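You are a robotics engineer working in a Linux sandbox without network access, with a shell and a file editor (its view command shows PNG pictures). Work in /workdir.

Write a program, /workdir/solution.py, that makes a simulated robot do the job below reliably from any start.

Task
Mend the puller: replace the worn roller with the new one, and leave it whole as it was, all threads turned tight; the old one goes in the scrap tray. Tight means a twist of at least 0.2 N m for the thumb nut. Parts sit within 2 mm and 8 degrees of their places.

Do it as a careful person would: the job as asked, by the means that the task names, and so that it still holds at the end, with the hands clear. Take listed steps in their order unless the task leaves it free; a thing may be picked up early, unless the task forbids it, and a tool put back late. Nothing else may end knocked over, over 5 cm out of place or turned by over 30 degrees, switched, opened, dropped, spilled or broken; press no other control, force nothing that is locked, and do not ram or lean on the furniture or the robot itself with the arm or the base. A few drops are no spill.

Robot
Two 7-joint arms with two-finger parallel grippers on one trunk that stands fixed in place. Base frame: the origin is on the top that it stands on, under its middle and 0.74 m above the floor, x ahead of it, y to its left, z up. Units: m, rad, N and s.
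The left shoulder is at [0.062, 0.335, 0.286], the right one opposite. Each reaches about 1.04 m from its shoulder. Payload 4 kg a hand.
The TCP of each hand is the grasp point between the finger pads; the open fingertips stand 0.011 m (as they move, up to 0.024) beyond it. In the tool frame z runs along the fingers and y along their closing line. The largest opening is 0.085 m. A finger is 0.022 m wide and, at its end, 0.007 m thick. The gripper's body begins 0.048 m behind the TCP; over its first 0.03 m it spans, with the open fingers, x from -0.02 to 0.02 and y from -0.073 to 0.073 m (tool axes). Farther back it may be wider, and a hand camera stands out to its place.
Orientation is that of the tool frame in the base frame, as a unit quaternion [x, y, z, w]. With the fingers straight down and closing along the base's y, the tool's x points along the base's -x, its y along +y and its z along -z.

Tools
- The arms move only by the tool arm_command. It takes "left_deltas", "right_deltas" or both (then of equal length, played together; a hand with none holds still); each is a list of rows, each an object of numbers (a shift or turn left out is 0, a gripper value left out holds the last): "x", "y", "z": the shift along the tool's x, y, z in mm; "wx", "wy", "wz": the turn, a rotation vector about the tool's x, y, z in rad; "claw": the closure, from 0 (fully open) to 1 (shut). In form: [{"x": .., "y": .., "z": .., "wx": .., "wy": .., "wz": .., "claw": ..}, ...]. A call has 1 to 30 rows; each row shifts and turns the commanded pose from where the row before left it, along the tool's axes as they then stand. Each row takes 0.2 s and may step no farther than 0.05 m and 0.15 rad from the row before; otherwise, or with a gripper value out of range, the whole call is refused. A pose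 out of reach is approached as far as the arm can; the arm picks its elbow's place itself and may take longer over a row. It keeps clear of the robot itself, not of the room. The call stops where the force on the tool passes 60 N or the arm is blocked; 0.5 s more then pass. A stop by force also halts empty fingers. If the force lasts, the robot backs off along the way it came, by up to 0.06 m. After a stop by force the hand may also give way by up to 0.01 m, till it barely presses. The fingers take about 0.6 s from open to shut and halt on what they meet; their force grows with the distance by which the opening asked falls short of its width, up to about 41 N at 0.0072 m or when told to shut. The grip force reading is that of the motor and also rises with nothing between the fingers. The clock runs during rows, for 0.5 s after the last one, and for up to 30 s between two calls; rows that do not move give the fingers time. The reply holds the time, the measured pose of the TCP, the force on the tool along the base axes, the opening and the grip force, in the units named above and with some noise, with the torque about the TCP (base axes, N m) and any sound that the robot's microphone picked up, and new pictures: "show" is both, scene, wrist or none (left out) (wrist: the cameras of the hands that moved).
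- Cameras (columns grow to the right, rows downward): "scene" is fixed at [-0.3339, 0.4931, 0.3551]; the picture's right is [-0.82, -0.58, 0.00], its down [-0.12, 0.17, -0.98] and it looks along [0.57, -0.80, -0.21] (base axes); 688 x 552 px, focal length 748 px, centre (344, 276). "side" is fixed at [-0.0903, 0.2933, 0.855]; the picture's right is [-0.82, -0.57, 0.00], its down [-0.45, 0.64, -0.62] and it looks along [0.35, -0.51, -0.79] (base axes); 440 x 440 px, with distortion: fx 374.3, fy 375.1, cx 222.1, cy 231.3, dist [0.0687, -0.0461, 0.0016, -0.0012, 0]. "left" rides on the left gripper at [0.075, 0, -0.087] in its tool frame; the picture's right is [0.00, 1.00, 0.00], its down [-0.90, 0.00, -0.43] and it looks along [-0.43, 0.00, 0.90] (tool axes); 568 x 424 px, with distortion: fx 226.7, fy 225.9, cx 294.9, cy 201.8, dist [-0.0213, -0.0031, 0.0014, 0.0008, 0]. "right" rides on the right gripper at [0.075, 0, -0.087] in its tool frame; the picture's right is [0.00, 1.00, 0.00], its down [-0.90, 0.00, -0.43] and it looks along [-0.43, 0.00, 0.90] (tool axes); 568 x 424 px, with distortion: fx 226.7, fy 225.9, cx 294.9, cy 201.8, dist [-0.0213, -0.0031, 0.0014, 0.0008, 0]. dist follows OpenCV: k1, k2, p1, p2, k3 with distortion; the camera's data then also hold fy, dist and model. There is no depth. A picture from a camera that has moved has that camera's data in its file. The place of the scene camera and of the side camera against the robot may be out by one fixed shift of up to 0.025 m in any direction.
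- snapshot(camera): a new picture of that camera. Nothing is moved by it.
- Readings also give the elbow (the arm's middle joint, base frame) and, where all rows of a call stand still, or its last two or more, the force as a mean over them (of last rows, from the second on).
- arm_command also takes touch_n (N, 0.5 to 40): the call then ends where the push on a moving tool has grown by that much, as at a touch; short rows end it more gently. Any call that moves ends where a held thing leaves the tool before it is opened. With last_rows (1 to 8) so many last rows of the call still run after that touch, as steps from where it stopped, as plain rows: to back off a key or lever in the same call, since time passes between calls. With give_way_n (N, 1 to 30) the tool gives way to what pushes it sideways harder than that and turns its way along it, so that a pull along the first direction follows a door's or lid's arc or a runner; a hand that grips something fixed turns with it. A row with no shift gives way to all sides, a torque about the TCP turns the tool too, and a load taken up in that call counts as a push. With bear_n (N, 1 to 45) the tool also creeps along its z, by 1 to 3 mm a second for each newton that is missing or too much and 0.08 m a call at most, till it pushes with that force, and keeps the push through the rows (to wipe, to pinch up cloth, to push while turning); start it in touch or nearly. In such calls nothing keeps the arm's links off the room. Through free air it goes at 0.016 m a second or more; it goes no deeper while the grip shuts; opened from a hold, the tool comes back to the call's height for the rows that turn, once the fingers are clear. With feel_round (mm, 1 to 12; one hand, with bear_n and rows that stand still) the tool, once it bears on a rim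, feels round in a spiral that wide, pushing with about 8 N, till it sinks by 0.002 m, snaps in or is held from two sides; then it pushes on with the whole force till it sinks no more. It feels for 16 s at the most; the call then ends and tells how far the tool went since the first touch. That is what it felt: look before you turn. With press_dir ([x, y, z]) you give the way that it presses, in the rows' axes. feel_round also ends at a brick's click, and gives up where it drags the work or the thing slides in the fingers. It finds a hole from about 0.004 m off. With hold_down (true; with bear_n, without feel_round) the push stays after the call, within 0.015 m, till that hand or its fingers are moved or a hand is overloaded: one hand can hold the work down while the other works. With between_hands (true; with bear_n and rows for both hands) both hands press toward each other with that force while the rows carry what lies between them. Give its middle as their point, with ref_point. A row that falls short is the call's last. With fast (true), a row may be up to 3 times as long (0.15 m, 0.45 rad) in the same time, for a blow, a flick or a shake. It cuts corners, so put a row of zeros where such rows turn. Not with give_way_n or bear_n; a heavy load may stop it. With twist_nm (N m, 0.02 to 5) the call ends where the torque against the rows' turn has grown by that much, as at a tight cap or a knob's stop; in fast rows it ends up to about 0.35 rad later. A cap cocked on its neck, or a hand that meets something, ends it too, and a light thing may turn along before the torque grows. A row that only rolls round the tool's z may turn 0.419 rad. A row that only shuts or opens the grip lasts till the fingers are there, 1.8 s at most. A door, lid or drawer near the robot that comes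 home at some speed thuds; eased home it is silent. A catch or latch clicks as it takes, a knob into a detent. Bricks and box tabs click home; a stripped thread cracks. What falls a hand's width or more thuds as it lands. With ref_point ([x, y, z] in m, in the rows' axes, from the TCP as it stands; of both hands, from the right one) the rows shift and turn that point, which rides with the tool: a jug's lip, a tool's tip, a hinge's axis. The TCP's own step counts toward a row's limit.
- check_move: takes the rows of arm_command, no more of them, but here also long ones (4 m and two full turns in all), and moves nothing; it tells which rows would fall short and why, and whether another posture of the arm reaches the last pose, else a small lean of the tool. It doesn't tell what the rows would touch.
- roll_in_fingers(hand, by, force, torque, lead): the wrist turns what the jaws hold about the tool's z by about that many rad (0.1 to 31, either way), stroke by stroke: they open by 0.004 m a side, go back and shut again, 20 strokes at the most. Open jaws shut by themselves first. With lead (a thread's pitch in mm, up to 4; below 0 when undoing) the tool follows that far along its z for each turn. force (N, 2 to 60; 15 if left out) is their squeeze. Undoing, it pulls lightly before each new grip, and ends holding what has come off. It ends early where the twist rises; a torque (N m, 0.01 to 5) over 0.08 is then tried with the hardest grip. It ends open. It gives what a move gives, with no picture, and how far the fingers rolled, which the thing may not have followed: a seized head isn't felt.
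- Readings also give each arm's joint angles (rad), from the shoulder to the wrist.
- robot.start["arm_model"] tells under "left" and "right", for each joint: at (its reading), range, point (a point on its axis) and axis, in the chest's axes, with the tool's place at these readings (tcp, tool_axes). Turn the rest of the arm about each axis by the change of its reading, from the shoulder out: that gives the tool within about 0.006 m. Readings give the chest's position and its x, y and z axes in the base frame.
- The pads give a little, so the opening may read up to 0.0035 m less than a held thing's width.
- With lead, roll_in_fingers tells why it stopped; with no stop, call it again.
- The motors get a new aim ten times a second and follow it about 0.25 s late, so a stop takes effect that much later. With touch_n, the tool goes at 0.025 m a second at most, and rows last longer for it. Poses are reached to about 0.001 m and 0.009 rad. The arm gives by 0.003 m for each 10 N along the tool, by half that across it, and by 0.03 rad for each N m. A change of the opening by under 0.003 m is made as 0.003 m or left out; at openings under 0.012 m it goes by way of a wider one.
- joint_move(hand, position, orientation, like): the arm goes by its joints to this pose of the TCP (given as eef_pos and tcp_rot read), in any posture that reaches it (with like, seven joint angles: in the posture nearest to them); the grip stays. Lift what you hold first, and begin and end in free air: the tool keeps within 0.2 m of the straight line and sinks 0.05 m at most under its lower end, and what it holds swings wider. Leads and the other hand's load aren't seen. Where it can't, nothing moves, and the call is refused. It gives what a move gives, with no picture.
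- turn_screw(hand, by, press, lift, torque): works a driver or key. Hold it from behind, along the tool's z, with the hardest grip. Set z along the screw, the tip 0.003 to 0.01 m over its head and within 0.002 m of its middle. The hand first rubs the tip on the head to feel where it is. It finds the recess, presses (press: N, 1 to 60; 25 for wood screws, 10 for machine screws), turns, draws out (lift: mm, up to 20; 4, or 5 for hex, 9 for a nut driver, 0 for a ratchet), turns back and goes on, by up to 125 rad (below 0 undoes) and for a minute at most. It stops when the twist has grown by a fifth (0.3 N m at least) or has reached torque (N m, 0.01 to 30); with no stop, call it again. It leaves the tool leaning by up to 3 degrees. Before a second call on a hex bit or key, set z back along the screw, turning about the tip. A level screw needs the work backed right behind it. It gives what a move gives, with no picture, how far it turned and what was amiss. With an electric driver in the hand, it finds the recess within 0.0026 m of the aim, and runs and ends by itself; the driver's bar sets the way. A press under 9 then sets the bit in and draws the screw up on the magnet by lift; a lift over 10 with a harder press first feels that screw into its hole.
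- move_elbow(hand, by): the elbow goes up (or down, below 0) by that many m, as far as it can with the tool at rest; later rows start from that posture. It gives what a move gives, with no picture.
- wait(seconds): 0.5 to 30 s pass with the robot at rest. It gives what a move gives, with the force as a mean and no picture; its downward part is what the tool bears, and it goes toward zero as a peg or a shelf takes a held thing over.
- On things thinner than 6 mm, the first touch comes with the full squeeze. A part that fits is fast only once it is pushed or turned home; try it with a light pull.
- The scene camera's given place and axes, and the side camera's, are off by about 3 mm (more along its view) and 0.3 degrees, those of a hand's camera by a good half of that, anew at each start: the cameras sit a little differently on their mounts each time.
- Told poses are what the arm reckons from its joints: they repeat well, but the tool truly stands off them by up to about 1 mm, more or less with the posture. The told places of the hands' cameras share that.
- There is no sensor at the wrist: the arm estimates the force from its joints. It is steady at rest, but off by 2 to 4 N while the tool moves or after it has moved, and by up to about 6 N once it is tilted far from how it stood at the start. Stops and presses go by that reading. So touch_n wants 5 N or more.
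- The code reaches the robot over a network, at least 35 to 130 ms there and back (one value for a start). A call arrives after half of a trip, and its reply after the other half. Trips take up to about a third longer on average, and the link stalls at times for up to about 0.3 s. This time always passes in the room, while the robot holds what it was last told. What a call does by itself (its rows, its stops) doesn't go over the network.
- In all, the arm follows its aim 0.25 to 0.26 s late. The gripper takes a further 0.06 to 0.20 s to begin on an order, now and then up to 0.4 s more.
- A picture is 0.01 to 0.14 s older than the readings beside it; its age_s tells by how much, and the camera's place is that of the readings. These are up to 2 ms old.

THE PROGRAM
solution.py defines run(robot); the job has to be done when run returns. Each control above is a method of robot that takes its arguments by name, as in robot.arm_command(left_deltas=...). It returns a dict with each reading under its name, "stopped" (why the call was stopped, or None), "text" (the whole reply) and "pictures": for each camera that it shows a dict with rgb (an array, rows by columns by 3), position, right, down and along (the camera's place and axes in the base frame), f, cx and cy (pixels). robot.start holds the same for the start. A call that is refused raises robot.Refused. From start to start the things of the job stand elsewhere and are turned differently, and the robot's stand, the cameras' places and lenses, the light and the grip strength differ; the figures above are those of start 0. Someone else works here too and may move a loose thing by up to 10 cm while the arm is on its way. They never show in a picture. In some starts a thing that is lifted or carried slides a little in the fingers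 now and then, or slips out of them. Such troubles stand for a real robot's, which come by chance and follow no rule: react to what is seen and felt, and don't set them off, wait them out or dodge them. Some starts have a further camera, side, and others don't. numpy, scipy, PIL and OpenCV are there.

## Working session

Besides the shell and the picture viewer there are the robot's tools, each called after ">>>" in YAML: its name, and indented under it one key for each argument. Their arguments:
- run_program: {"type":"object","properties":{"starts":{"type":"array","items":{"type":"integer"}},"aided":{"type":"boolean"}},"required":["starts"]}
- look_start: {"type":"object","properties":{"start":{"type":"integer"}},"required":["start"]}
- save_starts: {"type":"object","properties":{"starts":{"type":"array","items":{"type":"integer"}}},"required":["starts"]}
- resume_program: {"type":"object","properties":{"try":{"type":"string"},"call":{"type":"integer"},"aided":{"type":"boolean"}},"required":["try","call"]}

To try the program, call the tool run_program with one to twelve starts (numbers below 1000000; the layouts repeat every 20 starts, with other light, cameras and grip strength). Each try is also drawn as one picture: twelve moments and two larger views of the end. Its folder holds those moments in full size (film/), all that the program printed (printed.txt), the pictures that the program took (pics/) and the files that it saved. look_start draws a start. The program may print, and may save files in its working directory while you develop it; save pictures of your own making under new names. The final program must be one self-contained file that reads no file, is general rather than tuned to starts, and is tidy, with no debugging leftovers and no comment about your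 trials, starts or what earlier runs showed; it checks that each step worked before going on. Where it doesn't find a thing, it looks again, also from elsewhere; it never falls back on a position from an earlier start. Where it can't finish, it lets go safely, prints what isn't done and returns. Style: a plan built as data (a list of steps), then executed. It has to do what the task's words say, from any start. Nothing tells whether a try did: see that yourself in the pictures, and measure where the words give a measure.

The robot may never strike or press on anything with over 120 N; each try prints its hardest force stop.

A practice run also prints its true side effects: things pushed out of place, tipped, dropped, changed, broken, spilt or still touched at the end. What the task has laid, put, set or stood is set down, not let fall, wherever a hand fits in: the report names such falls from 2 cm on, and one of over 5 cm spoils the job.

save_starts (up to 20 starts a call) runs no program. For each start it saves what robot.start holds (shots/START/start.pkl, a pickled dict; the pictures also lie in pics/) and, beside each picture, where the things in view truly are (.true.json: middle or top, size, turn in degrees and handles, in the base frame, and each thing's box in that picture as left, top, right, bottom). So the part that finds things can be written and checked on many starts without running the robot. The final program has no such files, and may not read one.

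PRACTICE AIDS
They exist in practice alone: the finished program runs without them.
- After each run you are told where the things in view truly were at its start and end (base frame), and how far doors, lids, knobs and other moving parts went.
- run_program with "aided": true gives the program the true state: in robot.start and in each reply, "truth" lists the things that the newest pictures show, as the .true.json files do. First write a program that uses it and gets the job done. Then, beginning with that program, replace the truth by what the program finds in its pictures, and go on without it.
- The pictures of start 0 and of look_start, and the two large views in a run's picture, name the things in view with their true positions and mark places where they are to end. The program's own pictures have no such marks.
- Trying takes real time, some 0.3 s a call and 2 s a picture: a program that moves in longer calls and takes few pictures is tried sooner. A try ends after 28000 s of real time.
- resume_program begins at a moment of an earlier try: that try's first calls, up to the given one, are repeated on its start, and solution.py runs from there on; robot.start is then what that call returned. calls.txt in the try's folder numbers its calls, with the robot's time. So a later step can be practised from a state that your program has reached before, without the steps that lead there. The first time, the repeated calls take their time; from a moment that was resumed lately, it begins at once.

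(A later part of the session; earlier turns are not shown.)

```bash
cd /workdir; sed -n 400,780p src/d_job.py
```

```text
        self.places[name] = seat
        try:
            self.reach_round(name, self.puller_yaw())
            self.arm.fingers(0)
            self.check_grip(name)
            self.seated.add(name)
        except Trouble:
            self.places[name] = lost
        self.back_off()
        return name in self.seated

    def sightings(self, view, name, around, span):
        """The places in a view that look like a thing and are not taken by another, best first."""
        kind, bench = KINDS[name], self.bench
        others = {other: place for other, place in self.places.items() if other != name}
        alike = [other for other in others if KINDS[other].tint == kind.tint]
        loose = [other for other in others if KINDS[other].round and other not in self.seated]
        taken = np.array(bench.robot + [KINDS[other].block(others[other]) for other in alike + loose])

        def allowed(points):
            return (bench.at(bench.gap, points) > 0) & (bench.beside(taken, points).min(-1) > 0)

        def floor(points):
            return bench.floor(points, [name])

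        if kind.tumbles:
            hidden = [others[other].top + KINDS[other].hull * 1.15 for other in alike]
            return [Place(point) for point in patches(view, kind, around, span, allowed, floor, hidden)]
        step = 0.0012 if kind.round else 0.002
        around = around * [1, 1, 0] + [0, 0, kind.height]
        score, place = match(view, kind, around, span, allowed, headings_of(kind, step), step, floor)
        return [place] if score > 0.5 else []

    def examine(self, name, sighting):
        """Look closely at a sighting of a thing, from two sides if it may have tumbled. Tells whether it is there."""
        kind, lost = KINDS[name], self.places[name]
        if not kind.tumbles:
            view = self.look_at(sighting.top, 0.11)
            self.places[name] = sighting
            if self.locate(view, name):
                return True
            self.places[name] = lost
            return False
        views = [self.look_at(sighting.top, 0.07)]
        for seen in self.sightings(views[0], name, sighting.top, 0.025)[:1]:
            views.append(self.look_at(seen.top, 0.07, YAWS[np.cos(YAWS - self.arm.pose[3]) < 0.3]))
            share, place = posture(views, kind, np.array([*seen.top[:2], self.bench.floor(seen.top, [name])]))
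            if share > 0.48:
                self.places[name] = place
                return True
        return False

    # ---- getting about

    def balls(self):
        """The hand as it is now, with what it holds."""
        balls = hand_balls(self.arm.opening)
        if self.hold:
            balls = np.vstack([balls, np.pad(self.hold.hull, ((0, 0), (0, 1)))])
        return balls

    def way_to(self, pose):
        """A free way to a pose: level and as low as may be, straight or else by way of the puller; or None."""
        start, balls = self.arm.pose, self.balls()
        if np.linalg.norm((pose - start) * [1, 1, 0, 0.1, 0.3]) < 0.006:
            return [pose]
        hub = self.bench.on_puller(0.035, 0, 0)
        heights = np.arange(min(start[2], pose[2]), 0.36, 0.01)
        heights = sorted([start[2], pose[2], *heights], key=lambda z: abs(z - start[2]) + abs(z - pose[2]) - z / 99)
        for height, corners in product(heights, ([start, pose], [start, [*hub, *start[3:]], [*hub, *pose[3:]], pose])):
            corners = np.array(corners)
            corners[:, 2] = height
            poses = np.concatenate([np.linspace(a, b, int(np.linalg.norm((b - a) * [1, 1, 0, 0.1, 0.3]) / 0.008) + 2)
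                                    for a, b in zip(corners, corners[1:])])
            if self.arm.reaches(poses[1:]).all():
                room = self.bench.room(poses, balls)
                if room.min() > np.clip(min(room[0], room[-1]) - 0.001, 0.004 + 0.008 * (height < 0.12), 0.012):
                    return [*corners, pose]
        return None

    def travel(self, pose):
        way = self.way_to(pose)
        if way is None:
            raise NoRoom("there is no free way for the hand")
        for waypoint in way:
            if abs(waypoint - self.arm.pose).max() > 0.0003:
                self.carry(waypoint)

    def carry(self, pose, step=0.04):
        self.arm.move(pose, step)
        if self.hold:
            self.check_grip(self.hold.name)

    def ranked(self, poses, balls, without=(), costs=0.0, rise=HOVER):
        """Those poses that are in reach and leave room for the hand, the ones with most room and least lean first."""
        costs = costs + 0.05 * abs(poses[:, 3] - HOME_YAW) + abs(poses[:, 4]) + 0.3 * (poses[:, 4] != 0)
        reached = self.arm.reaches(poses) & self.arm.reaches(poses + UP * rise)
        poses, costs = poses[reached], costs[reached]
        room = self.bench.room(poses, balls, without) if len(poses) else costs
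        order = np.argsort(costs + 40 * (0.010 - room).clip(0) + 200 * (0.004 - room).clip(0))
        return poses[order[room[order] > 0]]

    def first_open(self, poses, rise=HOVER):
        """The first of poses that the arm can get over and go down to."""
        for _ in range(15):
            if not len(poses):
                break
            way = self.way_to(poses[0] + UP * rise)
            if way is not None and self.arm.can_follow(way + [poses[0]]):
                return poses[0]
            poses = poses[np.linalg.norm((poses - poses[0]) * [1, 1, 0, 0.06, 0.2], axis=1) > 0.025]
        raise NoRoom("there is no room for the hand")

    # ---- taking and putting

    def grasps(self, name, yaws, leans):
        """The poses that have the fingers round a part where it is."""
        kind, place = KINDS[name], self.places[name]
        depth = kind.tall(place.tilt) - 0.0015 - FINGER_WIDTH / 2 * abs(np.sin(leans))
        depth = np.minimum(depth, 0.028 if place.tilt else kind.depth)
        poses = np.stack(np.broadcast_arrays(*place.top[:2], place.top[2] - depth / 2, yaws, leans), -1).astype(float)
        ahead = depth / 2 / np.cos(leans) - fingertip(kind.width)
        poses[..., :3] += tool_axes(poses)[..., 2] * np.asarray(ahead)[..., None]
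        return poses

    def turning_grasp(self, name, yaw, leans):
        """The pose round a fallen part at the first lean whose fingertips just clear the floor at both leans."""
        kind, place, tool = KINDS[name], self.places[name], tool_axes([0, 0, 0, yaw, leans[0]])
        hull = (kind.origin(place) + kind.hull @ place.axes.T) @ tool
        ups = np.column_stack([np.sin(leans), -np.cos(leans)])
        x, z = np.linalg.solve(ups, (hull[:, ::2] @ ups.T).min(0) + 0.0015 + FINGER_WIDTH / 2 * abs(ups[:, 0]))
        return np.array([*tool @ [x, hull[:, 1].mean(), z - fingertip(kind.width)], yaw, leans[0]])

    def reach_round(self, name, yaw):
        """Bring the open fingers round a part that is on the puller."""
        pose = self.grasps(name, yaw, 0.0)
        self.arm.fingers(KINDS[name].width + SLACK)
        self.travel(pose + UP * (0.105 + fingertip(KINDS[name].width) - pose[2]))
        self.descend(pose)

    def descend(self, pose):
        self.arm.move(pose, 0.01, touch_n=10)

    def fetch(self, name):
        """Have a part upright in the upright hand, clear of the table and the puller."""
        for _ in range(6):
            if not self.hold:
                self.grasp(name)
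            self.lift()
            if not self.hold.lean and not self.hold.fallen:
                return
            self.set_aside()
        raise Trouble(f"the {name} cannot be taken upright")

    def grasp(self, name):
        """Find a part and shut the fingers on it. Where that fails, make it easier for the next attempt."""
        try:
            if self.places[name].tilt:
                self.search(name)
            if name in self.seated and KINDS[name] is NUT:
                self.unscrew(name)
                return
            if name in self.seated:
                self.reach_round(name, self.puller_yaw())
            elif self.places[name].tilt:
                self.reach_round_fallen(name)
            else:
                self.reach_round_loose(name)
        except (NotSeen, NoRoom) as trouble:
            if name not in self.seated:
                self.make_way(name, trouble)
            raise
        self.arm.fingers(0)
        self.check_grip(name)
        self.take_hold(name)

    def draw_clear(self, name):
        """Put the shut fingers on top of a part that has no room round it, and slide it to where it has more."""
        arm, bench, kind, place = self.arm, self.bench, KINDS[name], self.places[name]
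        outline, blocks = kind.origin(place) + kind.hull @ place.axes.T, bench.blocks([name])
        blocks = blocks[blocks[:, 6] > outline[:, 2].min() + 0.002]
        poses = np.array([[*place.top[:2], place.top[2] + fingertip(0), yaw, 0] for yaw in YAWS])
        arm.fingers(0)
        pose = self.first_open(self.ranked(poses, hand_balls(0), [name]))

        def margin(shift):
            points, way = outline + shift[:3], np.linspace(pose, pose + shift, 6)
            if not arm.reaches(way).all() or bench.room(way, hand_balls(0), [name]).min() < 0:
                return -np.inf
            return min(0.035, bench.beside(blocks, points).min(), bench.at(bench.gap, points).min())

        shifts = [way * np.array([np.cos(angle), np.sin(angle), 0, 0, 0])
                  for angle, way in product(np.arange(16) * np.pi / 8, (0.025, 0.05))]
        shift = max(shifts, key=lambda shift: margin(shift) + margin(shift / 2))
        if margin(shift) > -np.inf:
            self.travel(pose + UP * HOVER)
            if arm.push(pose - UP * 0.004, 0.004, touch_n=6) and not arm.push(arm.pose - UP * 0.003):
                arm.push(arm.pose + shift, 0.004, touch_n=20)
            self.lose(name)

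    def lift(self):
        foot = self.foot_height()
        clear = STUD_TOP + 0.013 if foot > BASE_TOP / 2 else 0.03 if self.hold.fallen else 0.015
        if foot < clear:
            self.carry(self.arm.pose + UP * (clear - foot), 0.01)

    def reach_round_fallen(self, name):
        """Bring the open fingers round a fallen part: leaning so as to turn it up, or else just to move it."""
        kind, place = KINDS[name], self.places[name]
        yaws = YAWS if place.tilt == UPSIDE_DOWN else place.heading + np.pi * np.arange(-4, 3)
        turning = [self.turning_grasp(name, yaw, TURN_UP[::way]) for yaw, way in product(yaws, (1, -1))
                   if place.tilt == UPSIDE_DOWN or not kind.hub or way * np.cos(yaw - place.heading) > 0]
        if place.tilt == LYING:
            yaws = np.r_[yaws, yaws + np.pi / 2]
        moving = self.grasps(name, *np.array(list(product(yaws, LEANS[abs(LEANS) < 0.5]))).T)
        costs = np.r_[np.zeros(len(turning)), np.full(len(moving), 2.0)]
        self.arm.fingers(kind.width + SLACK)
        pose = self.first_open(self.ranked(np.vstack([turning, moving]), hand_balls(kind.width + SLACK), [name], costs))
        self.travel(pose + UP * HOVER)
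        self.descend(pose)

    def reach_round_loose(self, name):
        """Bring the open fingers round a part that stands loose, as seen from right over it."""
        arm, kind = self.arm, KINDS[name]
        arm.fingers(kind.width + SLACK)
        for _ in range(5):
            before = self.places[name]
            across = before.heading + np.pi * np.arange(-3.5, 3)
            yaws, leans = np.array(list(product(YAWS if kind.round else across, LEANS))).T
            pose = self.first_open(self.ranked(self.grasps(name, yaws, leans), hand_balls(kind.width + SLACK), [name]))
            self.travel(pose + UP * HOVER)
            if not self.locate(arm.view(self.mount), name):
                self.lose(name)
                raise Trouble(f"the {name} is not where it was")
            turn = 0 if kind.round else wrapped(2 * (self.places[name].heading - before.heading)) / 2
            if np.linalg.norm(self.places[name].top - before.top) < 0.003 and abs(turn) < 0.05:
                pose = self.grasps(name, pose[3] + turn, pose[4])
                arm.move(pose + UP * (kind.depth + 0.008))
                self.descend(pose)
                return
        raise Trouble(f"the {name} does not stay put")

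    def foot_height(self):
        return (self.arm.pose[:3] + self.hold.hull @ self.arm.axes.T)[:, 2].min()

    def take_hold(self, name):
        arm, kind, place = self.arm, KINDS[name], self.places.pop(name)
        yaw, lean = arm.pose[3], arm.pose[4] if abs(arm.pose[4]) > 0.03 else 0.0
        axes = tool_axes([0, 0, 0, yaw, lean]).T @ place.axes
        origin = (kind.origin(place) - arm.tcp) @ arm.axes
        origin[1] = axes[1, 2] * kind.height / 2
        if place.tilt and abs(lean) > 0.5:
            lean = TURN_UP.sum() - lean
        self.hold = Hold(name, origin, axes, yaw - place.heading, lean, bool(place.tilt))
        self.seated.discard(name)
        self.parked.discard(name)

    def grips(self, name):
        """Whether the opening fits the part; one that lies on its side may be held by its ends."""
        kind, fallen = KINDS[name], self.hold.fallen if self.hold else self.places[name].tilt
        return any(abs(self.arm.opening - size) < 0.004 for size in (kind.width, kind.height if fallen else -1))

    def check_grip(self, name):
        if not self.grips(name):
            self.lose(name)
            raise Trouble(f"the {name} is not between the fingers")

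    def check_hold(self):
        """See that the part still sits in the fingers as it was taken."""
        hold, kind, view = self.hold, KINDS[self.hold.name], self.arm.view(self.mount)

        def scene(numbers):
            axes = Rotation.from_rotvec([0, *numbers[3:]]).as_matrix() @ hold.axes
            return [(view, placed(placed(kind.edges, hold.origin + numbers[:3], axes), view.tcp, view.tool))]

        doubt = [0.003, 0.0005, 1e-6, 1e-6, 1e-6] if kind.round else [0.003, 0.0005, 0.0005, 0.05, 0.01]
        fits = [fit(scene, [slide, 0, 0, 0, 0], doubt, (5, 3, 2, 1.5), kind.blur) for slide in (0, 0.003, 0.006, 0.009)]
        numbers, share = max(fits, key=lambda result: result[1])
        if abs(numbers[0]) > 0.0015 or abs(numbers[3]) > 0.035 or share < 0.25:
            raise Trouble(f"the {hold.name} has slid in the fingers")

    def parking_poses(self, hold):
        """The poses that stand a held part on a bare place with room round it, the best ones first."""
        kind, bench = KINDS[hold.name], self.bench
        spots = bench.points[::3, ::3][bench.bare[::3, ::3] & (bench.gap[::3, ::3] > 0.04)]
        spots = spots[(np.linalg.norm(spots[:, :2] - self.arm.shoulder[:2], axis=1) < 0.67) & (spots[:, 0] > 0)]
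        taken = [*bench.blocks(), *self.blocked, *(block for name, block in self.reserved.items() if name != hold.name)]
        if "new roller" in self.places:
            taken.append(NEW_ROLLER.block(self.places["new roller"], 0.012))
        clearance = np.minimum(bench.beside(np.array(taken), bench.points).min(-1), bench.gap + 0.008)
        choices = []
        for yaw in HOME_YAW + np.radians([0, -45, -90, 45] if kind.round else np.arange(-150, 91, 15)):
            outline = spots[:, None] + kind.hull[kind.hull[:, 2] == 0] @ turned(yaw - hold.turn).T
            margin = bench.at(clearance, outline).min(-1)
            free = (margin > 0.018) & (bench.at(bench.bare, outline).mean(-1) > 0.7)
            far = np.linalg.norm(spots[free] - bench.on_puller(0.035, 0, 0), axis=1)
            choices.append(np.column_stack([hold.poses(spots[free], 0, yaw, hold.lean), far]))
        choices = np.concatenate(choices)
        choices, balls = choices[self.arm.reaches(choices[:, :5] * [1, 1, 1, 1, 0])], hand_balls(kind.width + SLACK)
        if hold.fallen:
            turnable = False
            for flip, lean in zip((0, np.pi), TURN_UP):
                grasps = choices[:, :5].copy()
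                grasps[:, 2:] = np.stack(np.broadcast_arrays(0.025, handy(grasps[:, 3] - hold.turn + flip), lean), -1)
                turnable = turnable | self.arm.reaches(grasps) & (bench.room(grasps, balls) > 0.008)
            choices[:, 5] += ~turnable
        return self.ranked(choices[:, :5], balls, costs=choices[:, 5])

    def set_aside(self):
        """Stand the held part on the table."""
        pose = self.first_open(self.parking_poses(self.hold), rise=0.035)
        self.travel(pose + UP * 0.035)
        self.reserved.pop(self.hold.name, None)
        self.set_down(pose, self.hold.place(pose))

    def lower(self, pose):
        """Lower the held part till it touches. Tells how far the hand is left above the pose."""
        self.arm.push(pose - UP * 0.001, 0.004, touch_n=10)
        self.check_grip(self.hold.name)
        return self.arm.tcp[2] - pose[2]

    def set_down(self, pose, place):
        """Lower the held part till it stands, let go of it and see that it is in its place.

        A part that is stopped early meets something, unless it is stopped just as early in another place.
        """
        hold, early = self.hold, self.lower(pose)
        if early > 0.006 and abs(early - hold.early) > 0.003:
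            hold.early = early
            self.blocked.append(KINDS[hold.name].block(place))
            raise Trouble(f"something is in the way of the {hold.name}")
        self.let_go(hold.name, place)
        if hold.fallen:
            return
        if not self.locate(self.arm.view(self.mount), hold.name):
            self.lose(hold.name)
            raise Trouble(f"the {hold.name} does not stand where it was put")
        self.parked.add(hold.name)

    def let_go(self, name, place):
        self.hold, self.places[name] = None, place
        self.arm.fingers(KINDS[name].width + SLACK)
        self.arm.move(self.arm.pose + UP * HOVER, 0.02)


def handy(yaw):
    """The same yaw within the turn that the wrist can make."""
    return YAWS.mean() + wrapped(yaw - YAWS.mean())


def anywhere(points):
    return True


def headings_of(kind, step):
    """The headings to try in a search with pixels of that size."""
    return [0.0] if kind.round else np.arange(-np.pi / 2, np.pi / 2, 2 * step / kind.radius)


def run(robot):
    job, steps, failures, all_failures = Job(robot), list(PLAN), 0, 0
    while steps and failures < ATTEMPTS and all_failures < ALL_ATTEMPTS:
        action, *things = steps[0]
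        try:
            getattr(job, action)(*things)
            steps, failures = steps[1:], 0
        except Trouble as trouble:
            print(f"{action}: {trouble}")
            steps, failures, all_failures = [*trouble.detour, *steps], failures + 1, all_failures + 1
            job.back_off()
    if steps:
        job.give_up()
        print("Not done:", "; ".join(" ".join(step) for step in steps))
    else:
        print("The puller is mended and the worn roller is in the scrap tray.")
```

```bash
cd /workdir; cat src/z_dev.py; cat build.py; cat exp/slips.py; cat pic.py nt.sh; ls; ls runs | tail -30
```

```text
# ================= development hook (not part of the final program)
import pickle as _pk, time as _tm, traceback as _tb, os as _os
np.set_printoptions(suppress=True, linewidth=220, precision=1)
_LOG = []; _NOTES = open('notes.txt', 'w'); _T = [0.0]
_JOB = []
class _Hand(BaseException): pass
def _note(*a):
    print(f'[{len(_LOG)} t{_T[0]:.0f}]', *a, file=_NOTES, flush=True)
class _Rec:
    def __init__(s, robot, old=None, upto=0):
        s.r = robot; s.Refused = robot.Refused; s.old = old; s.upto = upto; s.truth = {}
        s.start = old['start'] if old else robot.start
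    def __getattr__(s, name):
        def f(**kw):
            i = len(_LOG)
            if i == s.upto and s.old and 'experiment' in globals() and not _JOB[1:]: _JOB.append(1); raise _Hand()
            if i < s.upto:
                n, k, rep = s.old['log'][i]
                if n != name: _note('REPLAY MISMATCH', i, n, name)
                _LOG.append((n, k, rep)); rep = _unpack(rep)
            else:
                try: rep = getattr(s.r, name)(**kw)
                except s.Refused as e:
                    _note('REFUSED', name, e); _LOG.append((name, kw, {'refused': str(e)})); raise
                _LOG.append((name, kw, _pack(rep)))
            if 'refused' in rep: raise s.Refused(rep['refused'])
            _T[0] = rep.get('t', _T[0])
            if rep.get('stopped'): _note('   STOP', rep['stopped'][:150], np.array(rep.get('right_eef_pos', 0)) * 1000)
            odd = [l for l in rep['text'].split('\n') if not l.startswith(('left_', 'right_', 'chest', 't:', 'right joints', 'left joints', 'every row', 'stopped', 'head pan', 'stops so far'))]
            if odd: _note('   TEXT', ' | '.join(odd)[:250])
            return rep
        return f
def _pack(rep):
    rep = dict(rep); rep['pictures'] = {c: dict(p, rgb=cv2.imencode('.png', p['rgb'])[1]) for c, p in rep.get('pictures', {}).items()}; return rep
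def _unpack(rep):
    rep = dict(rep); rep['pictures'] = {c: dict(p, rgb=cv2.imdecode(p['rgb'], 1)) for c, p in rep.get('pictures', {}).items()}; return rep
def _wrap(owner, name, say):
    g = globals() if owner is None else None
    f = g[name] if g else getattr(owner, name)
    def w(*a, **k):
        r = f(*a, **k)
        try: say(r, *a, **k)
        except Exception as e: _note('note failed', name, repr(e))
        return r
    if g: g[name] = w
    else: setattr(owner, name, w)
def _truth(job, name):
    key = {'new roller': 'roller'}.get(name, name.replace('left ', '').replace('right ', ''))
    ts = [t for t in job.arm.reply.get('truth') or [] if t['name'] == key]
    if not ts: return ''
    p = job.places[name].top if name in job.places else job.arm.tcp
    t = min(ts, key=lambda t: np.linalg.norm(np.array(t['centre'][:2]) - p[:2]))
    return f"truth {np.array(t['centre']) * 1000} yaw {t['yaw']} tilt {t['tilt']}"
_wrap(None, 'match', lambda r, v, kind, *a: _note('   match %.2f' % r[0], r[1] and (r[1].top * 1000, round(float(np.degrees(r[1].heading)), 1))))
_wrap(None, 'fit', lambda r, *a, **k: _note('   fit %.2f' % r[1], r[0] * 1000))
_wrap(Job, 'locate', lambda r, job, v, name, *a, **k: _note('  locate', name, r, job.places[name].top * 1000, _truth(job, name)))
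_wrap(Job, 'first_open', lambda r, job, poses, **k: _note('  best', r[:3] * 1000, np.degrees(r[3:]), 'of', len(poses)))
_wrap(Job, 'take_hold', lambda r, job, name: _note('  hold', name, job.hold.origin * 1000, 'lean %.0f' % np.degrees(job.hold.lean), 'op', job.arm.opening, 'grip', job.arm.reply['right_grasp_force']))
_wrap(Job, 'nut_is_free', lambda r, job: _note('  free', r, (np.diff([_LOG[i][2]['right_eef_pos'][2] for i in (-3, -2, -1)]) * 1000), [_LOG[i][2]['right_force'][2] for i in (-3, -2, -1)]))
_wrap(Arm, 'roll', lambda r, arm, angle, **k: arm.opening < 0.03 and abs(angle) > 1 and _note('  roll %.2f' % angle, (arm.tcp - arm.aim) * 1000, 'F', arm.reply['right_force'], 'Mz', arm.twist, [(t['centre'][2], t['yaw']) for t in arm.reply.get('truth') or [] if t['name'] == 'thumb nut' and np.linalg.norm(t['centre'][:2] - arm.tcp[:2]) < 0.01]))
_wrap(Arm, 'push', lambda r, arm, pose, step=0.04, **k: step < 0.005 and 'touch_n' in k and _note('  push', pose[:3] * 1000, 'off', (arm.tcp - pose[:3]) * 1000, 'F', arm.reply['right_force']))
_wrap(Job, 'tighten', lambda r, job, start: _note('  tighten', r, [l[2]['right_moment'][2] for l in _LOG[-13:]]))
_wrap(Job, '__init__', lambda r, job, robot: _JOB.append(job))
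_wrap(None, 'posture', lambda r, views, kind, foot: _note('   posture %.2f' % r[0], r[1].top * 1000, np.degrees([r[1].heading, r[1].tilt]), [(t['name'], t['centre'], t['yaw'], t['tilt']) for t in _JOB[0].arm.reply.get('truth') or [] if 'centre' in t and np.linalg.norm(t['centre'][:2] - foot[:2]) < 0.02]))
_wrap(Job, 'sightings', lambda r, job, view, name, around, span: _note('  sightings', name, [p.top * 1000 for p in r[:4]]))
_wrap(Job, 'middle_of_play', lambda r, job: _note('  play', [np.array(l[2]['right_eef_pos'][:2]) * 1000 for l in _LOG[-6:]], r * 1000))
_wrap(Arm, 'feel_round', lambda r, arm: _note('  feel', arm.tcp * 1000))
def _steps():
    for name in {s[0] for s in PLAN}:
        def mk(name, f):
            def w(job, *a):
                _note('STEP', name, *a)
                try: return f(job, *a)
                except Trouble as e: _note('TROUBLE', e); raise
            return w
        setattr(Job, name, mk(name, getattr(Job, name)))
_steps()
_run = run
def run(robot):
    old = _pk.load(open(REPLAY[0], 'rb')) if REPLAY else None
    rec = _Rec(robot, old, REPLAY[1] if REPLAY else 0)
    try:
        try: _run(rec)
        except _Hand: experiment(_JOB[0])
    except Exception: _note(_tb.format_exc()); print('CRASH', _tb.format_exc()[-300:])
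    finally: _pk.dump({'start': rec.start, 'log': _LOG}, open('log.pkl', 'wb'))
import builtins as _bi
def print(*a, **k):
    text = ' '.join(map(str, a))
    if 'file' in k: _bi.print(*a, **k)
    elif text.startswith(('The puller', 'Not done', 'CRASH')): _bi.print(text[:60] if text[0] != 'C' else text)
import sys,glob
main=''.join(open(f).read() for f in sorted(glob.glob('/workdir/src/[a-y]_*.py')))
open('/workdir/main.py','w').write(main)
args=[a for a in sys.argv[1:] if not a.endswith('.py')]; extra=''.join(open(a).read() for a in sys.argv[1:] if a.endswith('.py'))
if args[0]=='final': open('/workdir/solution.py','w').write(main)
else:
    rep=None if len(args)<2 else (f'/workdir/runs/{args[1]}/log.pkl',int(args[2]))
    open('/workdir/solution.py','w').write(main+f'\nREPLAY={rep!r}\n'+open('/workdir/src/z_dev.py').read()+'\n'+extra)
_rng = None
_P = 0.3; _slip = {}
_take0 = Job.take_hold
def _take1(job, name):
    global _rng
    _rng = _rng or np.random.default_rng(int(job.arm.robot.start['pictures']['right']['rgb'].sum()) + 1)
    _take0(job, name); _slip.clear()
    if _rng.random() < _P: _slip.update(t=job.arm.reply['t'] + _rng.uniform(1.0, 6.5), job=job, name=name)
Job.take_hold = _take1
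_send0 = Arm.send
def _send1(arm, rows, **options):
    job = _slip.get('job')
    if job and job.hold and job.hold.name == _slip['name'] and any(abs(r.get(a, 0)) > 0.5 for r in rows for a in 'xyz'):
        k = int((_slip['t'] - arm.reply['t']) / 0.2) - 3
        if k < min(len(rows), 27):
            k = max(k, 0); rows = [dict(r) for r in rows[:k + 3]]
            rows[k]['claw'] = 1 - (arm.opening + 0.008) / FULL_OPENING
            name = _slip['name']; _slip.clear()
            _send0(arm, rows, **options); _send0(arm, [{'claw': 1.0}])
            _note('SLIP', name, arm.tcp * 1000, 'op', arm.opening)
            arm.reply = dict(arm.reply, stopped='slip'); arm.restart()
            return True
    return _send0(arm, rows, **options)
Arm.send = _send1
import pickle,cv2,numpy as np,sys
def load(d): return pickle.load(open(f'/workdir/runs/{d}/log.pkl','rb'))
def rgb(rep): return cv2.imdecode(rep['pictures']['right']['rgb'],1)
if __name__=='__main__':
    ims=[]
    for a in sys.argv[2:]:
        d,ns=a.split(':'); log=load(d)['log']
        for n in ns.split(','):
            n=int(n)
            while not log[n-1][2].get('pictures'): n+=1
            im=rgb(log[n-1][2])[:,:,::-1].copy(); cv2.putText(im,f'{d} {n}',(4,14),0,0.5,(255,0,255)); ims.append(im)
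    c=int(sys.argv[1])
    while len(ims)%c: ims.append(ims[0]*0)
    cv2.imwrite('/workdir/v/pic.png',np.vstack([np.hstack(ims[i:i+c]) for i in range(0,len(ims),c)]))
#!/bin/bash
# nt.sh run from to
awk -F'[][ ]' -v a=$2 -v b=$3 '$2>=a && $2<=b' /workdir/runs/$1/notes.txt | grep -v "roll \|   match\|   fit" | sed 's/array(//g; s/  */ /g' | cut -c1-${4:-170}
benches.pkl
build.py
cases.pkl
dataset.py
drawb.py
ed.py
exp
kin.py
lib0.py
main.py
mast.py
mk_benches.py
mock.py
montage.py
nt.sh
ov.py
pic.py
pics
runs
shots
show.py
slides.py
solution.py
src
src_014
src_019
src_020
start0
summ.py
t_b.py
t_cases.py
t_el.py
t_hold.py
t_map.py
t_post.py
t_s.py
t_seat.py
tr.py
v
vis0.py
zoom.py
016_start65
016_start68
016_start77
016_start78
017_start61
018_start60
019_start100
019_start101
019_start102
019_start103
019_start104
019_start105
019_start106
019_start107
019_start108
019_start109
019_start110
019_start111
020_start120
020_start121
020_start122
020_start124
020_start126
020_start127
020_start129
020_start131
020_start133
020_start135
020_start136
020_start138
```

```bash
cd /workdir; ./nt.sh 020_start120 315 345; echo; ./nt.sh 020_start126 275 295; echo; ./nt.sh 020_start129 238 255; echo; ./nt.sh 020_start138 218 235; python3 pic.py 2 020_start120:333 020_start126:288 020_start129:249 020_start138:230
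```

```text
[315 t558] locate new roller True [350. 134.5 30. ] truth [350. 134. 15.] yaw -30.0 tilt 0
[318 t562] hold new roller [-0.5 0. 4.6] lean -5 op 0.036 grip 47.9
[320 t564] best [350. 134.9 34.5] [-90. -5.] of 406
[323 t568] SLIP new roller [350.1 135.1 58.6] op 0.0
[323 t568] push [350. 134.9 33.5] off [ 0.1 0.2 25.1] F [2.4, 1.0, 0.3]
[323 t568] TROUBLE the new roller is not between the fingers
[325 t571] STEP put_on new roller
[326 t571] best [350.1 110.1 220. ] [-90. 0.] of 491
[329 t574] sightings new roller [[349.1, 133.1, 16.5])]
[330 t574] best [325. 139.6 86.5] [-195. 0.] of 336
[333 t580] sightings new roller []
[334 t580] best [343.6 -59. 240. ] [-105. 0.] of 544
[337 t586] sightings new roller []
[338 t586] best [350.1 238.8 232. ] [-90. 10.] of 194
[343 t594] sightings new roller []
[344 t594] best [250.1 110.1 200. ] [-90. 0.] of 605

[278 t508] SLIP new roller [274.2 74.7 129.8] op 0.0
[278 t508] TROUBLE slip
[280 t510] STEP put_on new roller
[281 t510] best [274.2 49.7 220. ] [-90. 0.] of 659
[284 t513] sightings new roller [[272.2, 57.7, 30.5])]
[285 t513] best [278.7 33.6 100.5] [-75. 0.] of 618
[288 t517] sightings new roller []
[289 t517] best [ 274.2 -120.3 240. ] [-90. 0.] of 692
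[292 t520] sightings new roller []
[293 t520] best [274.2 219.7 240. ] [-90. 0.] of 423
[295 t525] sightings new roller []

[239 t447] STEP scrap worn roller
[240 t447] best [ 417.8 -315.5 138. ] [-90. 0.] of 574
[243 t451] locate scrap tray True [ 418.2 -292.2 28. ] truth [ 417. -292. 14.] yaw -90.0 tilt 0
[244 t451] best [ 418.3 -316. 220. ] [-90. 0.] of 614
[246 t453] sightings worn roller [[ 415.3, -291. , 20.5])]
[247 t453] best [ 415.3 -316. 90.5] [-90. 0.] of 553
[249 t456] sightings worn roller []
[250 t456] best [ 401.1 -397. 232. ] [-255. 10.] of 209
[255 t469] sightings worn roller []

[218 t420] STEP scrap worn roller
[219 t420] best [ 369.6 -264.8 138. ] [-90. 0.] of 516
[222 t424] locate scrap tray True [ 367.1 -240. 28. ] truth [ 370. -240. 14.] yaw -90.0 tilt 0
[223 t424] best [283.3 -45.7 220. ] [-90. 0.] of 742
[226 t428] sightings worn roller [[285.3, 35.3, 30.5])]
[227 t428] best [285.3 10.3 100.5] [-90. 0.] of 735
[230 t431] sightings worn roller []
[231 t431] best [ 283.3 -215.7 240. ] [-90. 0.] of 606
[234 t436] sightings worn roller [[ 441.3, -227.7, 16.5])]
[235 t436] best [ 400.2 -251.4 73.7] [-150. 20.] of 108
```

View /workdir/v/pic.png

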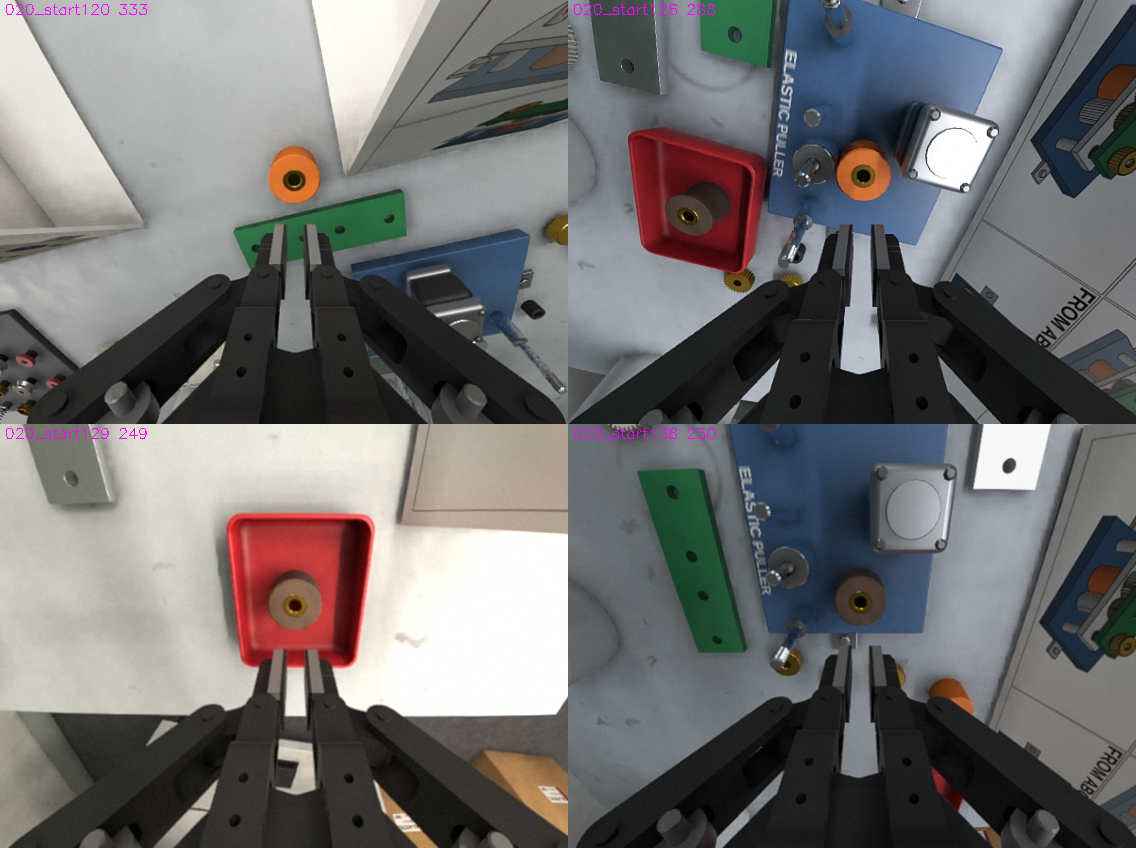

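```bash
cd /workdir; cat dataset.py; cat t_cases.py; cat mock.py | head -80; cat summ.py; cat ed.py
```

```text
"""examine() cases and hold checks from the notes and logs of dev runs"""
import sys,glob,re,pickle,numpy as np,cv2
from pic import load
def nums(s): return np.array([float(x) for x in re.findall(r'-?\d+\.?\d*(?:e[-+]?\d+)?',s)])
def key(name): return {'new roller':'roller'}.get(name,name.replace('left ','').replace('right ',''))
cases=[]; holds=[]
for d in sorted(sum([glob.glob(f'/workdir/runs/{a}*') for a in sys.argv[1:]],[])):
    run=d.split('/')[-1]; log=load(run)['log']; mount=(0,None); sight=[]; hold=None
    def shot(n): r=log[n-1][2]; return dict(pic=r['pictures']['right'],tcp=np.array(r['right_eef_pos']),n=n)
    def truth(n,name,p):
        for i in list(range(n-1,max(n-8,0),-1))+list(range(n,min(n+6,len(log)))):
            ts=[t for t in log[i][2].get('truth') or [] if t['name']==key(name) and np.linalg.norm(np.array(t['centre'][:2])-p[:2])<0.03]
            if ts: return min(ts,key=lambda t:np.linalg.norm(np.array(t['centre'][:2])-p[:2]))
    for l in open(d+'/notes.txt'):
        m=re.match(r'\[(\d+) t\d+\] +(\w+) (.*)',l)
        if not m: continue
        n,w,x=int(m[1]),m[2],m[3]
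        if w=='fit':
            v=nums(x)
            if len(v)==10 and v[0]>mount[0]: mount=(v[0],v[4:]/1000)
            if len(v)==6 and hold: holds.append(dict(run=run,mount=mount[1],view=shot(n),old=v,truth=truth(n,hold[0],np.array(log[n-1][2]['right_eef_pos'])),name=hold[0],origin=hold[1],n0=hold[2]))
        if w=='hold': hold=(x.split(' [')[0],nums(x.split('[')[1].split(']')[0])/1000,n)
        if w=='sightings': sight=(n,x.split(' [')[0],nums(x)[:3]/1000)
        if w=='posture':
            v=nums(x.split('[(')[0])
            cases.append(dict(run=run,name=sight[1],mount=mount[1],views=[shot(sight[0]),shot(n)],seen=sight[2],old=v,truth=truth(n,sight[1],sight[2])))
pickle.dump((cases,holds),open('/workdir/cases.pkl','wb')); print(len(cases),len(holds))
import pickle,sys,time,numpy as np,cv2,main as M
from multiprocessing import Pool
np.set_printoptions(suppress=True,precision=1,linewidth=200)
cases,holds=pickle.load(open('cases.pkl','rb'))
def view(s,mount): return M.View(dict(s['pic'],rgb=cv2.imdecode(s['pic']['rgb'],1)),s['tcp'],mount)
def floor_of(c):
    k=M.KINDS[c['name']]; return round(c['seen'][2]-(k.width+k.height)/4,3)
def judge(c,share,place):
    t=c['truth']; k=M.KINDS[c['name']]
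    if t is None: return 'none',0
    err=np.linalg.norm(place.top[:2]-t['centre'][:2])*1000; h=t['centre'][2]-floor_of(c)
    lying=45<t['tilt']<135 or (k.hub and h>0.0115); flip=bool(k.hub) and t['tilt']>135
    return ('ok' if err<3 and bool(lying)==(place.tilt==M.LYING) and flip==(place.tilt==M.UPSIDE_DOWN) else 'BAD')+(' L' if lying else ' U')+f" t{t['tilt']} h{h*1000:.0f}",err
def one(c):
    k=M.KINDS[c['name']]; vs=[view(s,c['mount']) for s in c['views']]
    return M.posture(vs,k,np.array([*c['seen'][:2],floor_of(c)]))
if __name__=='__main__':
    seen=set(); cs=[]
    for c in cases:
        kk=(c['run'],c['name'],tuple(np.round(c['seen'][:2]/0.006)))
        if kk not in seen: seen.add(kk); cs.append(c)
    t0=time.time(); R=Pool(2).map(one,cs); good=[]; none=[]
    for c,(share,place) in zip(cs,R):
        j,err=judge(c,share,place)
        if j=='none': none.append((round(share,2),c['run'][-3:],c['views'][1]['n'],c['name'][-6:],(c['seen']*1000).round().tolist()))
        elif j.startswith('ok') and share>0.55: good.append(round(share,2))
        else: print(c['run'][-12:],c['views'][1]['n'],c['name'],j,'err %.1f share %.2f tilt %.0f'%(err,share,np.degrees(place.tilt)),'start off',(c['seen'][:2]-c['truth']['centre'][:2])*1000)
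    print(len(good),'good',sorted(good)[:6]); print('false',sorted(none)[::-1][:12],len(none),'%.0fs'%(time.time()-t0))
"""Planning-only mock: poses are integrated, perception is replaced by the truth."""
import pickle,sys,time,numpy as np,main as M,drawb
from scipy.spatial.transform import Rotation as Rot
ST=pickle.load(open('shots/0/start.pkl','rb'))
class Robot:
    class Refused(Exception): pass
    def __init__(s):
        s.start=ST; s.p=np.array([0.24,0.0,0.15]); s.R=M.tool_axes([0,0,0,M.HOME_YAW,0]); s.op=0.085; s.job=None; s.trace=[]
    def rep(s,**k):
        return dict(right_eef_pos=s.p.tolist(),right_tcp_rot=Rot.from_matrix(s.R).as_quat(),right_opening=s.op,right_moment=[0,0,0],right_force=[0,0,0],stopped=None,text='ok',**k)
    def arm_command(s,right_deltas,**k):
        assert len(right_deltas)<=30
        for r in right_deltas:
            s.p=s.p+s.R@np.array([r.get(a,0) for a in 'xyz'])/1000; s.R=s.R@Rot.from_rotvec([r.get(a,0) for a in ('wx','wy','wz')]).as_matrix()
            if 'claw' in r: s.op=0.0853*(1-r['claw']) if r['claw']<1 else M.KINDS[s.name].width
            s.trace.append(s.p.copy())
        return s.rep()
    def check_move(s,right_deltas):
        p,R=s.p.copy(),s.R.copy()
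        for r in right_deltas:
            p=p+R@np.array([r.get(a,0) for a in 'xyz'])/1000; R=R@Rot.from_rotvec([r.get(a,0) for a in ('wx','wy','wz')]).as_matrix()
            if np.hypot(*(p[:2]-[0.062,0.335]))<0.125 or np.hypot(*((p+R@[0.075,0,0])[:2]-[0.062,0.335]))<0.095: return dict(text='short')
        return dict(text='ok')
def job_for(v):
    r=Robot(); job=M.Job(r); job.arm.read(r.rep()); job.arm.restart(); b=job.bench; b.bare=v['bare'].copy(); t=v['truth']
    b.puller=M.Place(np.array([*t['gear cover']['centre'][:2],0]),0)
    b.places['new roller']=M.Place(np.array([*t['roller']['centre'][:2],0.03]))
    b.places['scrap tray']=M.Place(np.array([*t['scrap tray']['centre'][:2],0.028]),np.radians(t['scrap tray']['yaw']+90))
    job.seated=set(M.PARTS)-{'new roller'}; b.places.update({n:job.seat(n) for n in job.seated}); b.map_strangers()
    r.p=b.on_puller(0,0,0.125); job.arm.read(r.rep()); job.arm.restart()
    job.arm.view=lambda m:None; job.locate=lambda *a,**k:True; job.check_hold=lambda **k:None; job.middle_of_play=lambda: job.arm.pose[:2]
    return r,job
def play(k,v):
    r,job=job_for(v); im=None; t0=time.time(); info=[]
    fo=job.first_open
    def f(poses,**kw):
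        p=fo(poses,**kw); info.append((r.name,len(poses),np.degrees(p[3:]).round().tolist())); return p
    job.first_open=f
    for action,*things in M.PLAN[3:]:
        if action in("screw_tight","check_work"): continue
        r.name=things[0] if things else None
        if action=='scrap': im=drawb.draw(job.bench,str(k)); n=len(info)
        try: getattr(job,action)(*things)
        except M.Trouble as e:
            print(k,'FAIL',action,things,e); return im if im is not None else drawb.draw(job.bench,str(k)+' FAIL')
    print(k,'ok %.0fs'%(time.time()-t0),'choices',[i[1] for i in info[:10]],'roller',[i[2] for i in info if 'roller' in (i[0] or '')],'zmax %.2f'%max(p[2] for p in r.trace[:-12]))
    return im
if __name__=='__main__':
    B=pickle.load(open('benches.pkl','rb')); ks=[int(a) for a in sys.argv[1:]] or sorted(B)
    drawb.sheet([play(k,B[k]) for k in ks],'v/parked.png')
import sys,glob,re
for d in sorted(sum([glob.glob(f'/workdir/runs/{a}*') for a in sys.argv[1:]],[])):
    try: L=open(d+'/notes.txt').read().split('\n')
    except OSError: continue
    out=[]; step=None; ev=None
    for l in L:
        m=re.match(r'\[(\d+) t(\d+)\] +(.*)',l)
        if not m: continue
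        n,t,x=int(m[1]),int(m[2]),m[3]
        if x.startswith('STEP'):
            if x!=step and ev: out.append(ev+[n,t]); ev=None
            step=x
        elif x.startswith('SLIP') or 'held thing left' in x and x.startswith('STOP'):
            ev=ev or [step[5:],n,t,[]]; ev[3].append('<'+re.sub(r'\s+',' ',x[x.index('['):x.index(']')+1]).replace('. ',' ')+'>')
        elif x.startswith('TROUBLE') and 'slip' not in x and 'held thing left' not in x:
            ev=ev or [step[5:],n,t,[]]; w=x[8:].replace('the ','').replace(step.split(' ',2)[-1],'').strip()[:26]
            if ev[3] and ev[3][-1].startswith(w): ev[3][-1]+='+'
            else: ev[3].append(w)
    if ev: out.append(ev+[n,t])
    print(d.split('/')[-1], open(d+'/printed.txt').read().strip().split('\n')[-1][:40])
    for s,n,t,w,n2,t2 in out: print(f'   {s} #{n}-{n2} {t2-t}s:',' | '.join(w)[:210])
def sub(f,a,b):
    f='/workdir/src/'+f; s=open(f).read(); assert s.count(a)==1,(f,a,s.count(a)); open(f,'w').write(s.replace(a,b))
def between(f,a,b,new):
    f='/workdir/src/'+f; s=open(f).read(); assert s.count(a)==1,(f,a,s.count(a)); i=s.index(a); j=s.index(b,i+1); open(f,'w').write(s[:i]+new+s[j:])
A,B,C,D,Z='a_shapes.py','b_vision.py','c_arm.py','d_job.py','z_dev.py'
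```

```bash
cd /workdir; cat slides.py; python3 summ.py 020 | cut -c1-200 | head -150
```

```text
import sys,glob,re; from pic import *
from scipy.spatial.transform import Rotation as R
np.set_printoptions(suppress=True,precision=1,linewidth=200)
tot=0
for d in sorted(sum([glob.glob(f'/workdir/runs/{a}*') for a in sys.argv[1:]],[])):
    try: log=load(d.split('/')[-1])['log']; notes=open(d+'/notes.txt').read()
    except Exception as e: continue
    ev=[]; holds=re.findall(r'\[(\d+) t\d+\] +hold ([a-z ]+?) \[',notes)
    for n,name in holds:
        n=int(n); key={'new roller':'roller'}.get(name,name.replace('left ','').replace('right ','')); rel0=None; t0=log[n-1][2]['t']; last=None
        for i in range(n-1,len(log)):
            nm,k,r=log[i]
            if nm!='arm_command' or 'refused' in r: continue
            if i>=n and any('claw' in row for row in k.get('right_deltas',[])): break
            p=np.array(r['right_eef_pos']); A=R.from_quat(r['right_tcp_rot']).as_matrix()
            left='held thing left' in (r['stopped'] or '') or r['right_opening']<0.008
            ts=sorted([t for t in r.get('truth') or [] if t['name']==key],key=lambda t:np.linalg.norm(np.array(t['centre'])-p))
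            if left: ev.append(f"{name} OUT at {r['t']-t0:.1f}s"); break
            if not ts or np.linalg.norm(ts[0]['centre']-p)>0.05: continue
            rel=(np.array(ts[0]['centre'])-p)@A*1000
            if rel0 is None: rel0=rel
            if np.linalg.norm(rel-rel0)>2.5: ev.append(f"{name} slid {rel-rel0} tilt {ts[0]['tilt']} at {r['t']-t0:.1f}s"); rel0=rel
    tot+=len(holds); print(d.split('/')[-1],len(holds),'; '.join(ev))
print(tot)
020_start120 Not done: put_on new roller; put_on bear
   take_off gear cover #112-136 25s: <[287 125.9 32.9]> | is not between fingers
   scrap worn roller #216-243 41s: <[140.6 40.5 132 ]>
   put_on new roller #323-919 767s: <[350.1 135.1 58.6]> | is not between fingers | is nowhere to be seen++++++++++
020_start121 The puller is mended and the worn roller
   take_off small gear #151-180 30s: <[161.2 -81.7 127.7]>
   take_off bearing plate #203-266 66s: <[ 351.7 -124.5 31.8]> | is not between fingers | <[ 349.5 -127.5 58.6]>
   put_on large gear #340-367 26s: <[ 250.7 -144.3 130.2]>
   put_on small gear #382-402 26s: <[239.4 8 101.7]>
   put_on left spacer #414-451 45s: <[239.3 84.4 124.6]>
   put_on gear cover #483-528 52s: <[240 25.2 114.6]> | has slid in fingers
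   check_work #664-675 9s: arm fell short
020_start122 Not done: put_on left spacer; put_on rig
   take_off right thumb nut #59-110 58s: <[277.6 -91.4 62.1]>
   take_off left thumb nut #151-167 19s: <[265 113.8 128.6]> | there is no room for hand
   take_off gear cover #179-205 27s: <[341 106.8 58.7]> | <[341 106.7 22.3]>
   put_on bearing plate #339-390 57s: <[171.6 0.3 128.6]> | there is no room for hand
   put_on large gear #401-450 46s: <[ 250.2 -135.4 120.5]> | <[ 253.1 -136.2 119.8]>
   put_on small gear #466-486 25s: <[190.1 7.9 97.2]> | is not between fingers
   put_on left spacer #498-726 387s: <[190.1 84.7 123.7]> | <[192 185.1 238 ]> | there is no room for hand+++++++++
020_start124 Not done: take_off gear cover; take_off 
   take_off right spacer #133-163 35s: <[323.2 188.1 52.3]> | is not between fingers
   take_off small gear #188-233 53s: <[278.1 -91.1 60.8]>
   take_off bearing plate #256-280 26s: <[385.9 196.5 57.8]>
   put_on bearing plate #339-364 35s: <[240.9 75.9 114.9]>
   put_on gear cover #449-503 60s: <[151.8 124.2 128 ]> | <[241 75.8 114.3]>
   put_on left thumb nut #515-581 102s: <[212.5 70 123.3]> | is nowhere to be seen
   take_off gear cover #584-607 25s: there is no free way for h+++++++++++
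   withdraw #607-607 0s: there is no free way for h
020_start126 Not done: put_on new roller; put_on bear
   take_off right spacer #124-181 70s: <[232.4 -46.4 61.9]> | there is no room for hand | stopped in row 2 (right ha
   take_off large gear #214-234 27s: <[239.7 89.6 126 ]>
   put_on new roller #278-811 637s: <[274.2 74.7 129.8]> | is nowhere to be seen++++++++++
020_start127 Not done: take_off left thumb nut; take_
   take_off left thumb nut #97-163 86s: <[261.8 109.6 127.3]> | is nowhere to be seen
   take_off gear cover #177-201 26s: <[196.5 -19.7 35.9]> | is not between fingers
   take_off left thumb nut #345-959 918s: is nowhere to be seen+ | there is no room for hand | is nowhere to be seen | there is no room for hand | is nowhere to be seen | there is no room for hand | i
020_start129 Not done: scrap worn roller; put_on new 
   take_off large gear #164-188 25s: <[412.8 179.1 49.1]> | is not between fingers
   take_off bearing plate #199-223 24s: <[ 269 -153.7 47.9]> | is not between fingers
   scrap worn roller #237-816 687s: <[ 418.3 -291 133.1]> | is nowhere to be seen++++++++++
020_start131 Not done: take_off bearing plate; scrap 
   take_off right thumb nut #59-347 400s: <[232.5 -37.2 61.4]> | is not between fingers | <[233.1 -36.2 61.6]> | <[233.7 197.2 51.1]> | is not between fingers | <[347.5 187.4 49.9]> | is not between f
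   take_off bearing plate #466-519 101s: <[ 53.4 144.5 31.8]> | is not between fingers | does not stand where it wa | there is no room for hand+++++++++ | <[ 54 191.9 128.3]>
020_start133 Not done: take_off large gear; take_off 
   take_off left thumb nut #98-133 43s: <[187.9 177.6 60.8]> | <[187.9 178.9 36.2]> | something is in way of
   take_off gear cover #144-168 24s: <[151.9 43.8 47.2]> | is not between fingers
   take_off large gear #216-268 59s: <[240.4 90 125.4]> | is nowhere to be seen
   take_off large gear #332-894 667s: is nowhere to be seen+++++++++++
020_start135 The puller is mended and the worn roller
   take_off gear cover #111-170 70s: <[ 53.5 143 58.7]> | there is no room for hand
   take_off right spacer #180-300 170s: <[152.3 -91 61.3]> | something is in way of
   take_off large gear #340-392 68s: <[358.9 260 59.9]>
   put_on small gear #521-556 45s: <[235.1 167.7 230.7]>
   put_on gear cover #602-693 109s: <[140 74.8 128.2]> | there is no room for hand | <[140 74.8 115.1]>
   put_on right thumb nut #725-760 100s: <[139.9 15.2 113.5]> | does not go down to its se | arm fell short
020_start136 Not done: put_on new roller; put_on bear
   take_off left thumb nut #97-198 157s: <[182.1 166.7 127.3]>
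   take_off gear cover #209-267 68s: <[ 53.5 142.7 47.7]> | is not between fingers | stopped in row 2 (right ha | <[ 53.1 142.9 60.3]>
   take_off right spacer #276-450 278s: <[159.6 115 128.6]> | there is no room for hand++
   take_off left spacer #462-611 227s: <[178.9 215.2 128.4]> | there is no room for hand
   take_off right spacer #780-817 53s: <[224.5 242 49.3]>
   put_on new roller #851-1379 677s: <[139.4 89.8 115.5]> | <[166 111.8 121.5]> | <[174.9 74.5 249.6]> | is nowhere to be seen++++++++
020_start138 Not done: scrap worn roller; put_on new 
   take_off bearing plate #179-203 24s: <[386.4 178.4 47.6]> | is not between fingers
   scrap worn roller #217-868 834s: <[283.3 -20.7 141.2]> | is nowhere to be seen+ | there is no room for hand | is nowhere to be seen++ | there is no room for hand | is nowhere to be seen+ | there is
```

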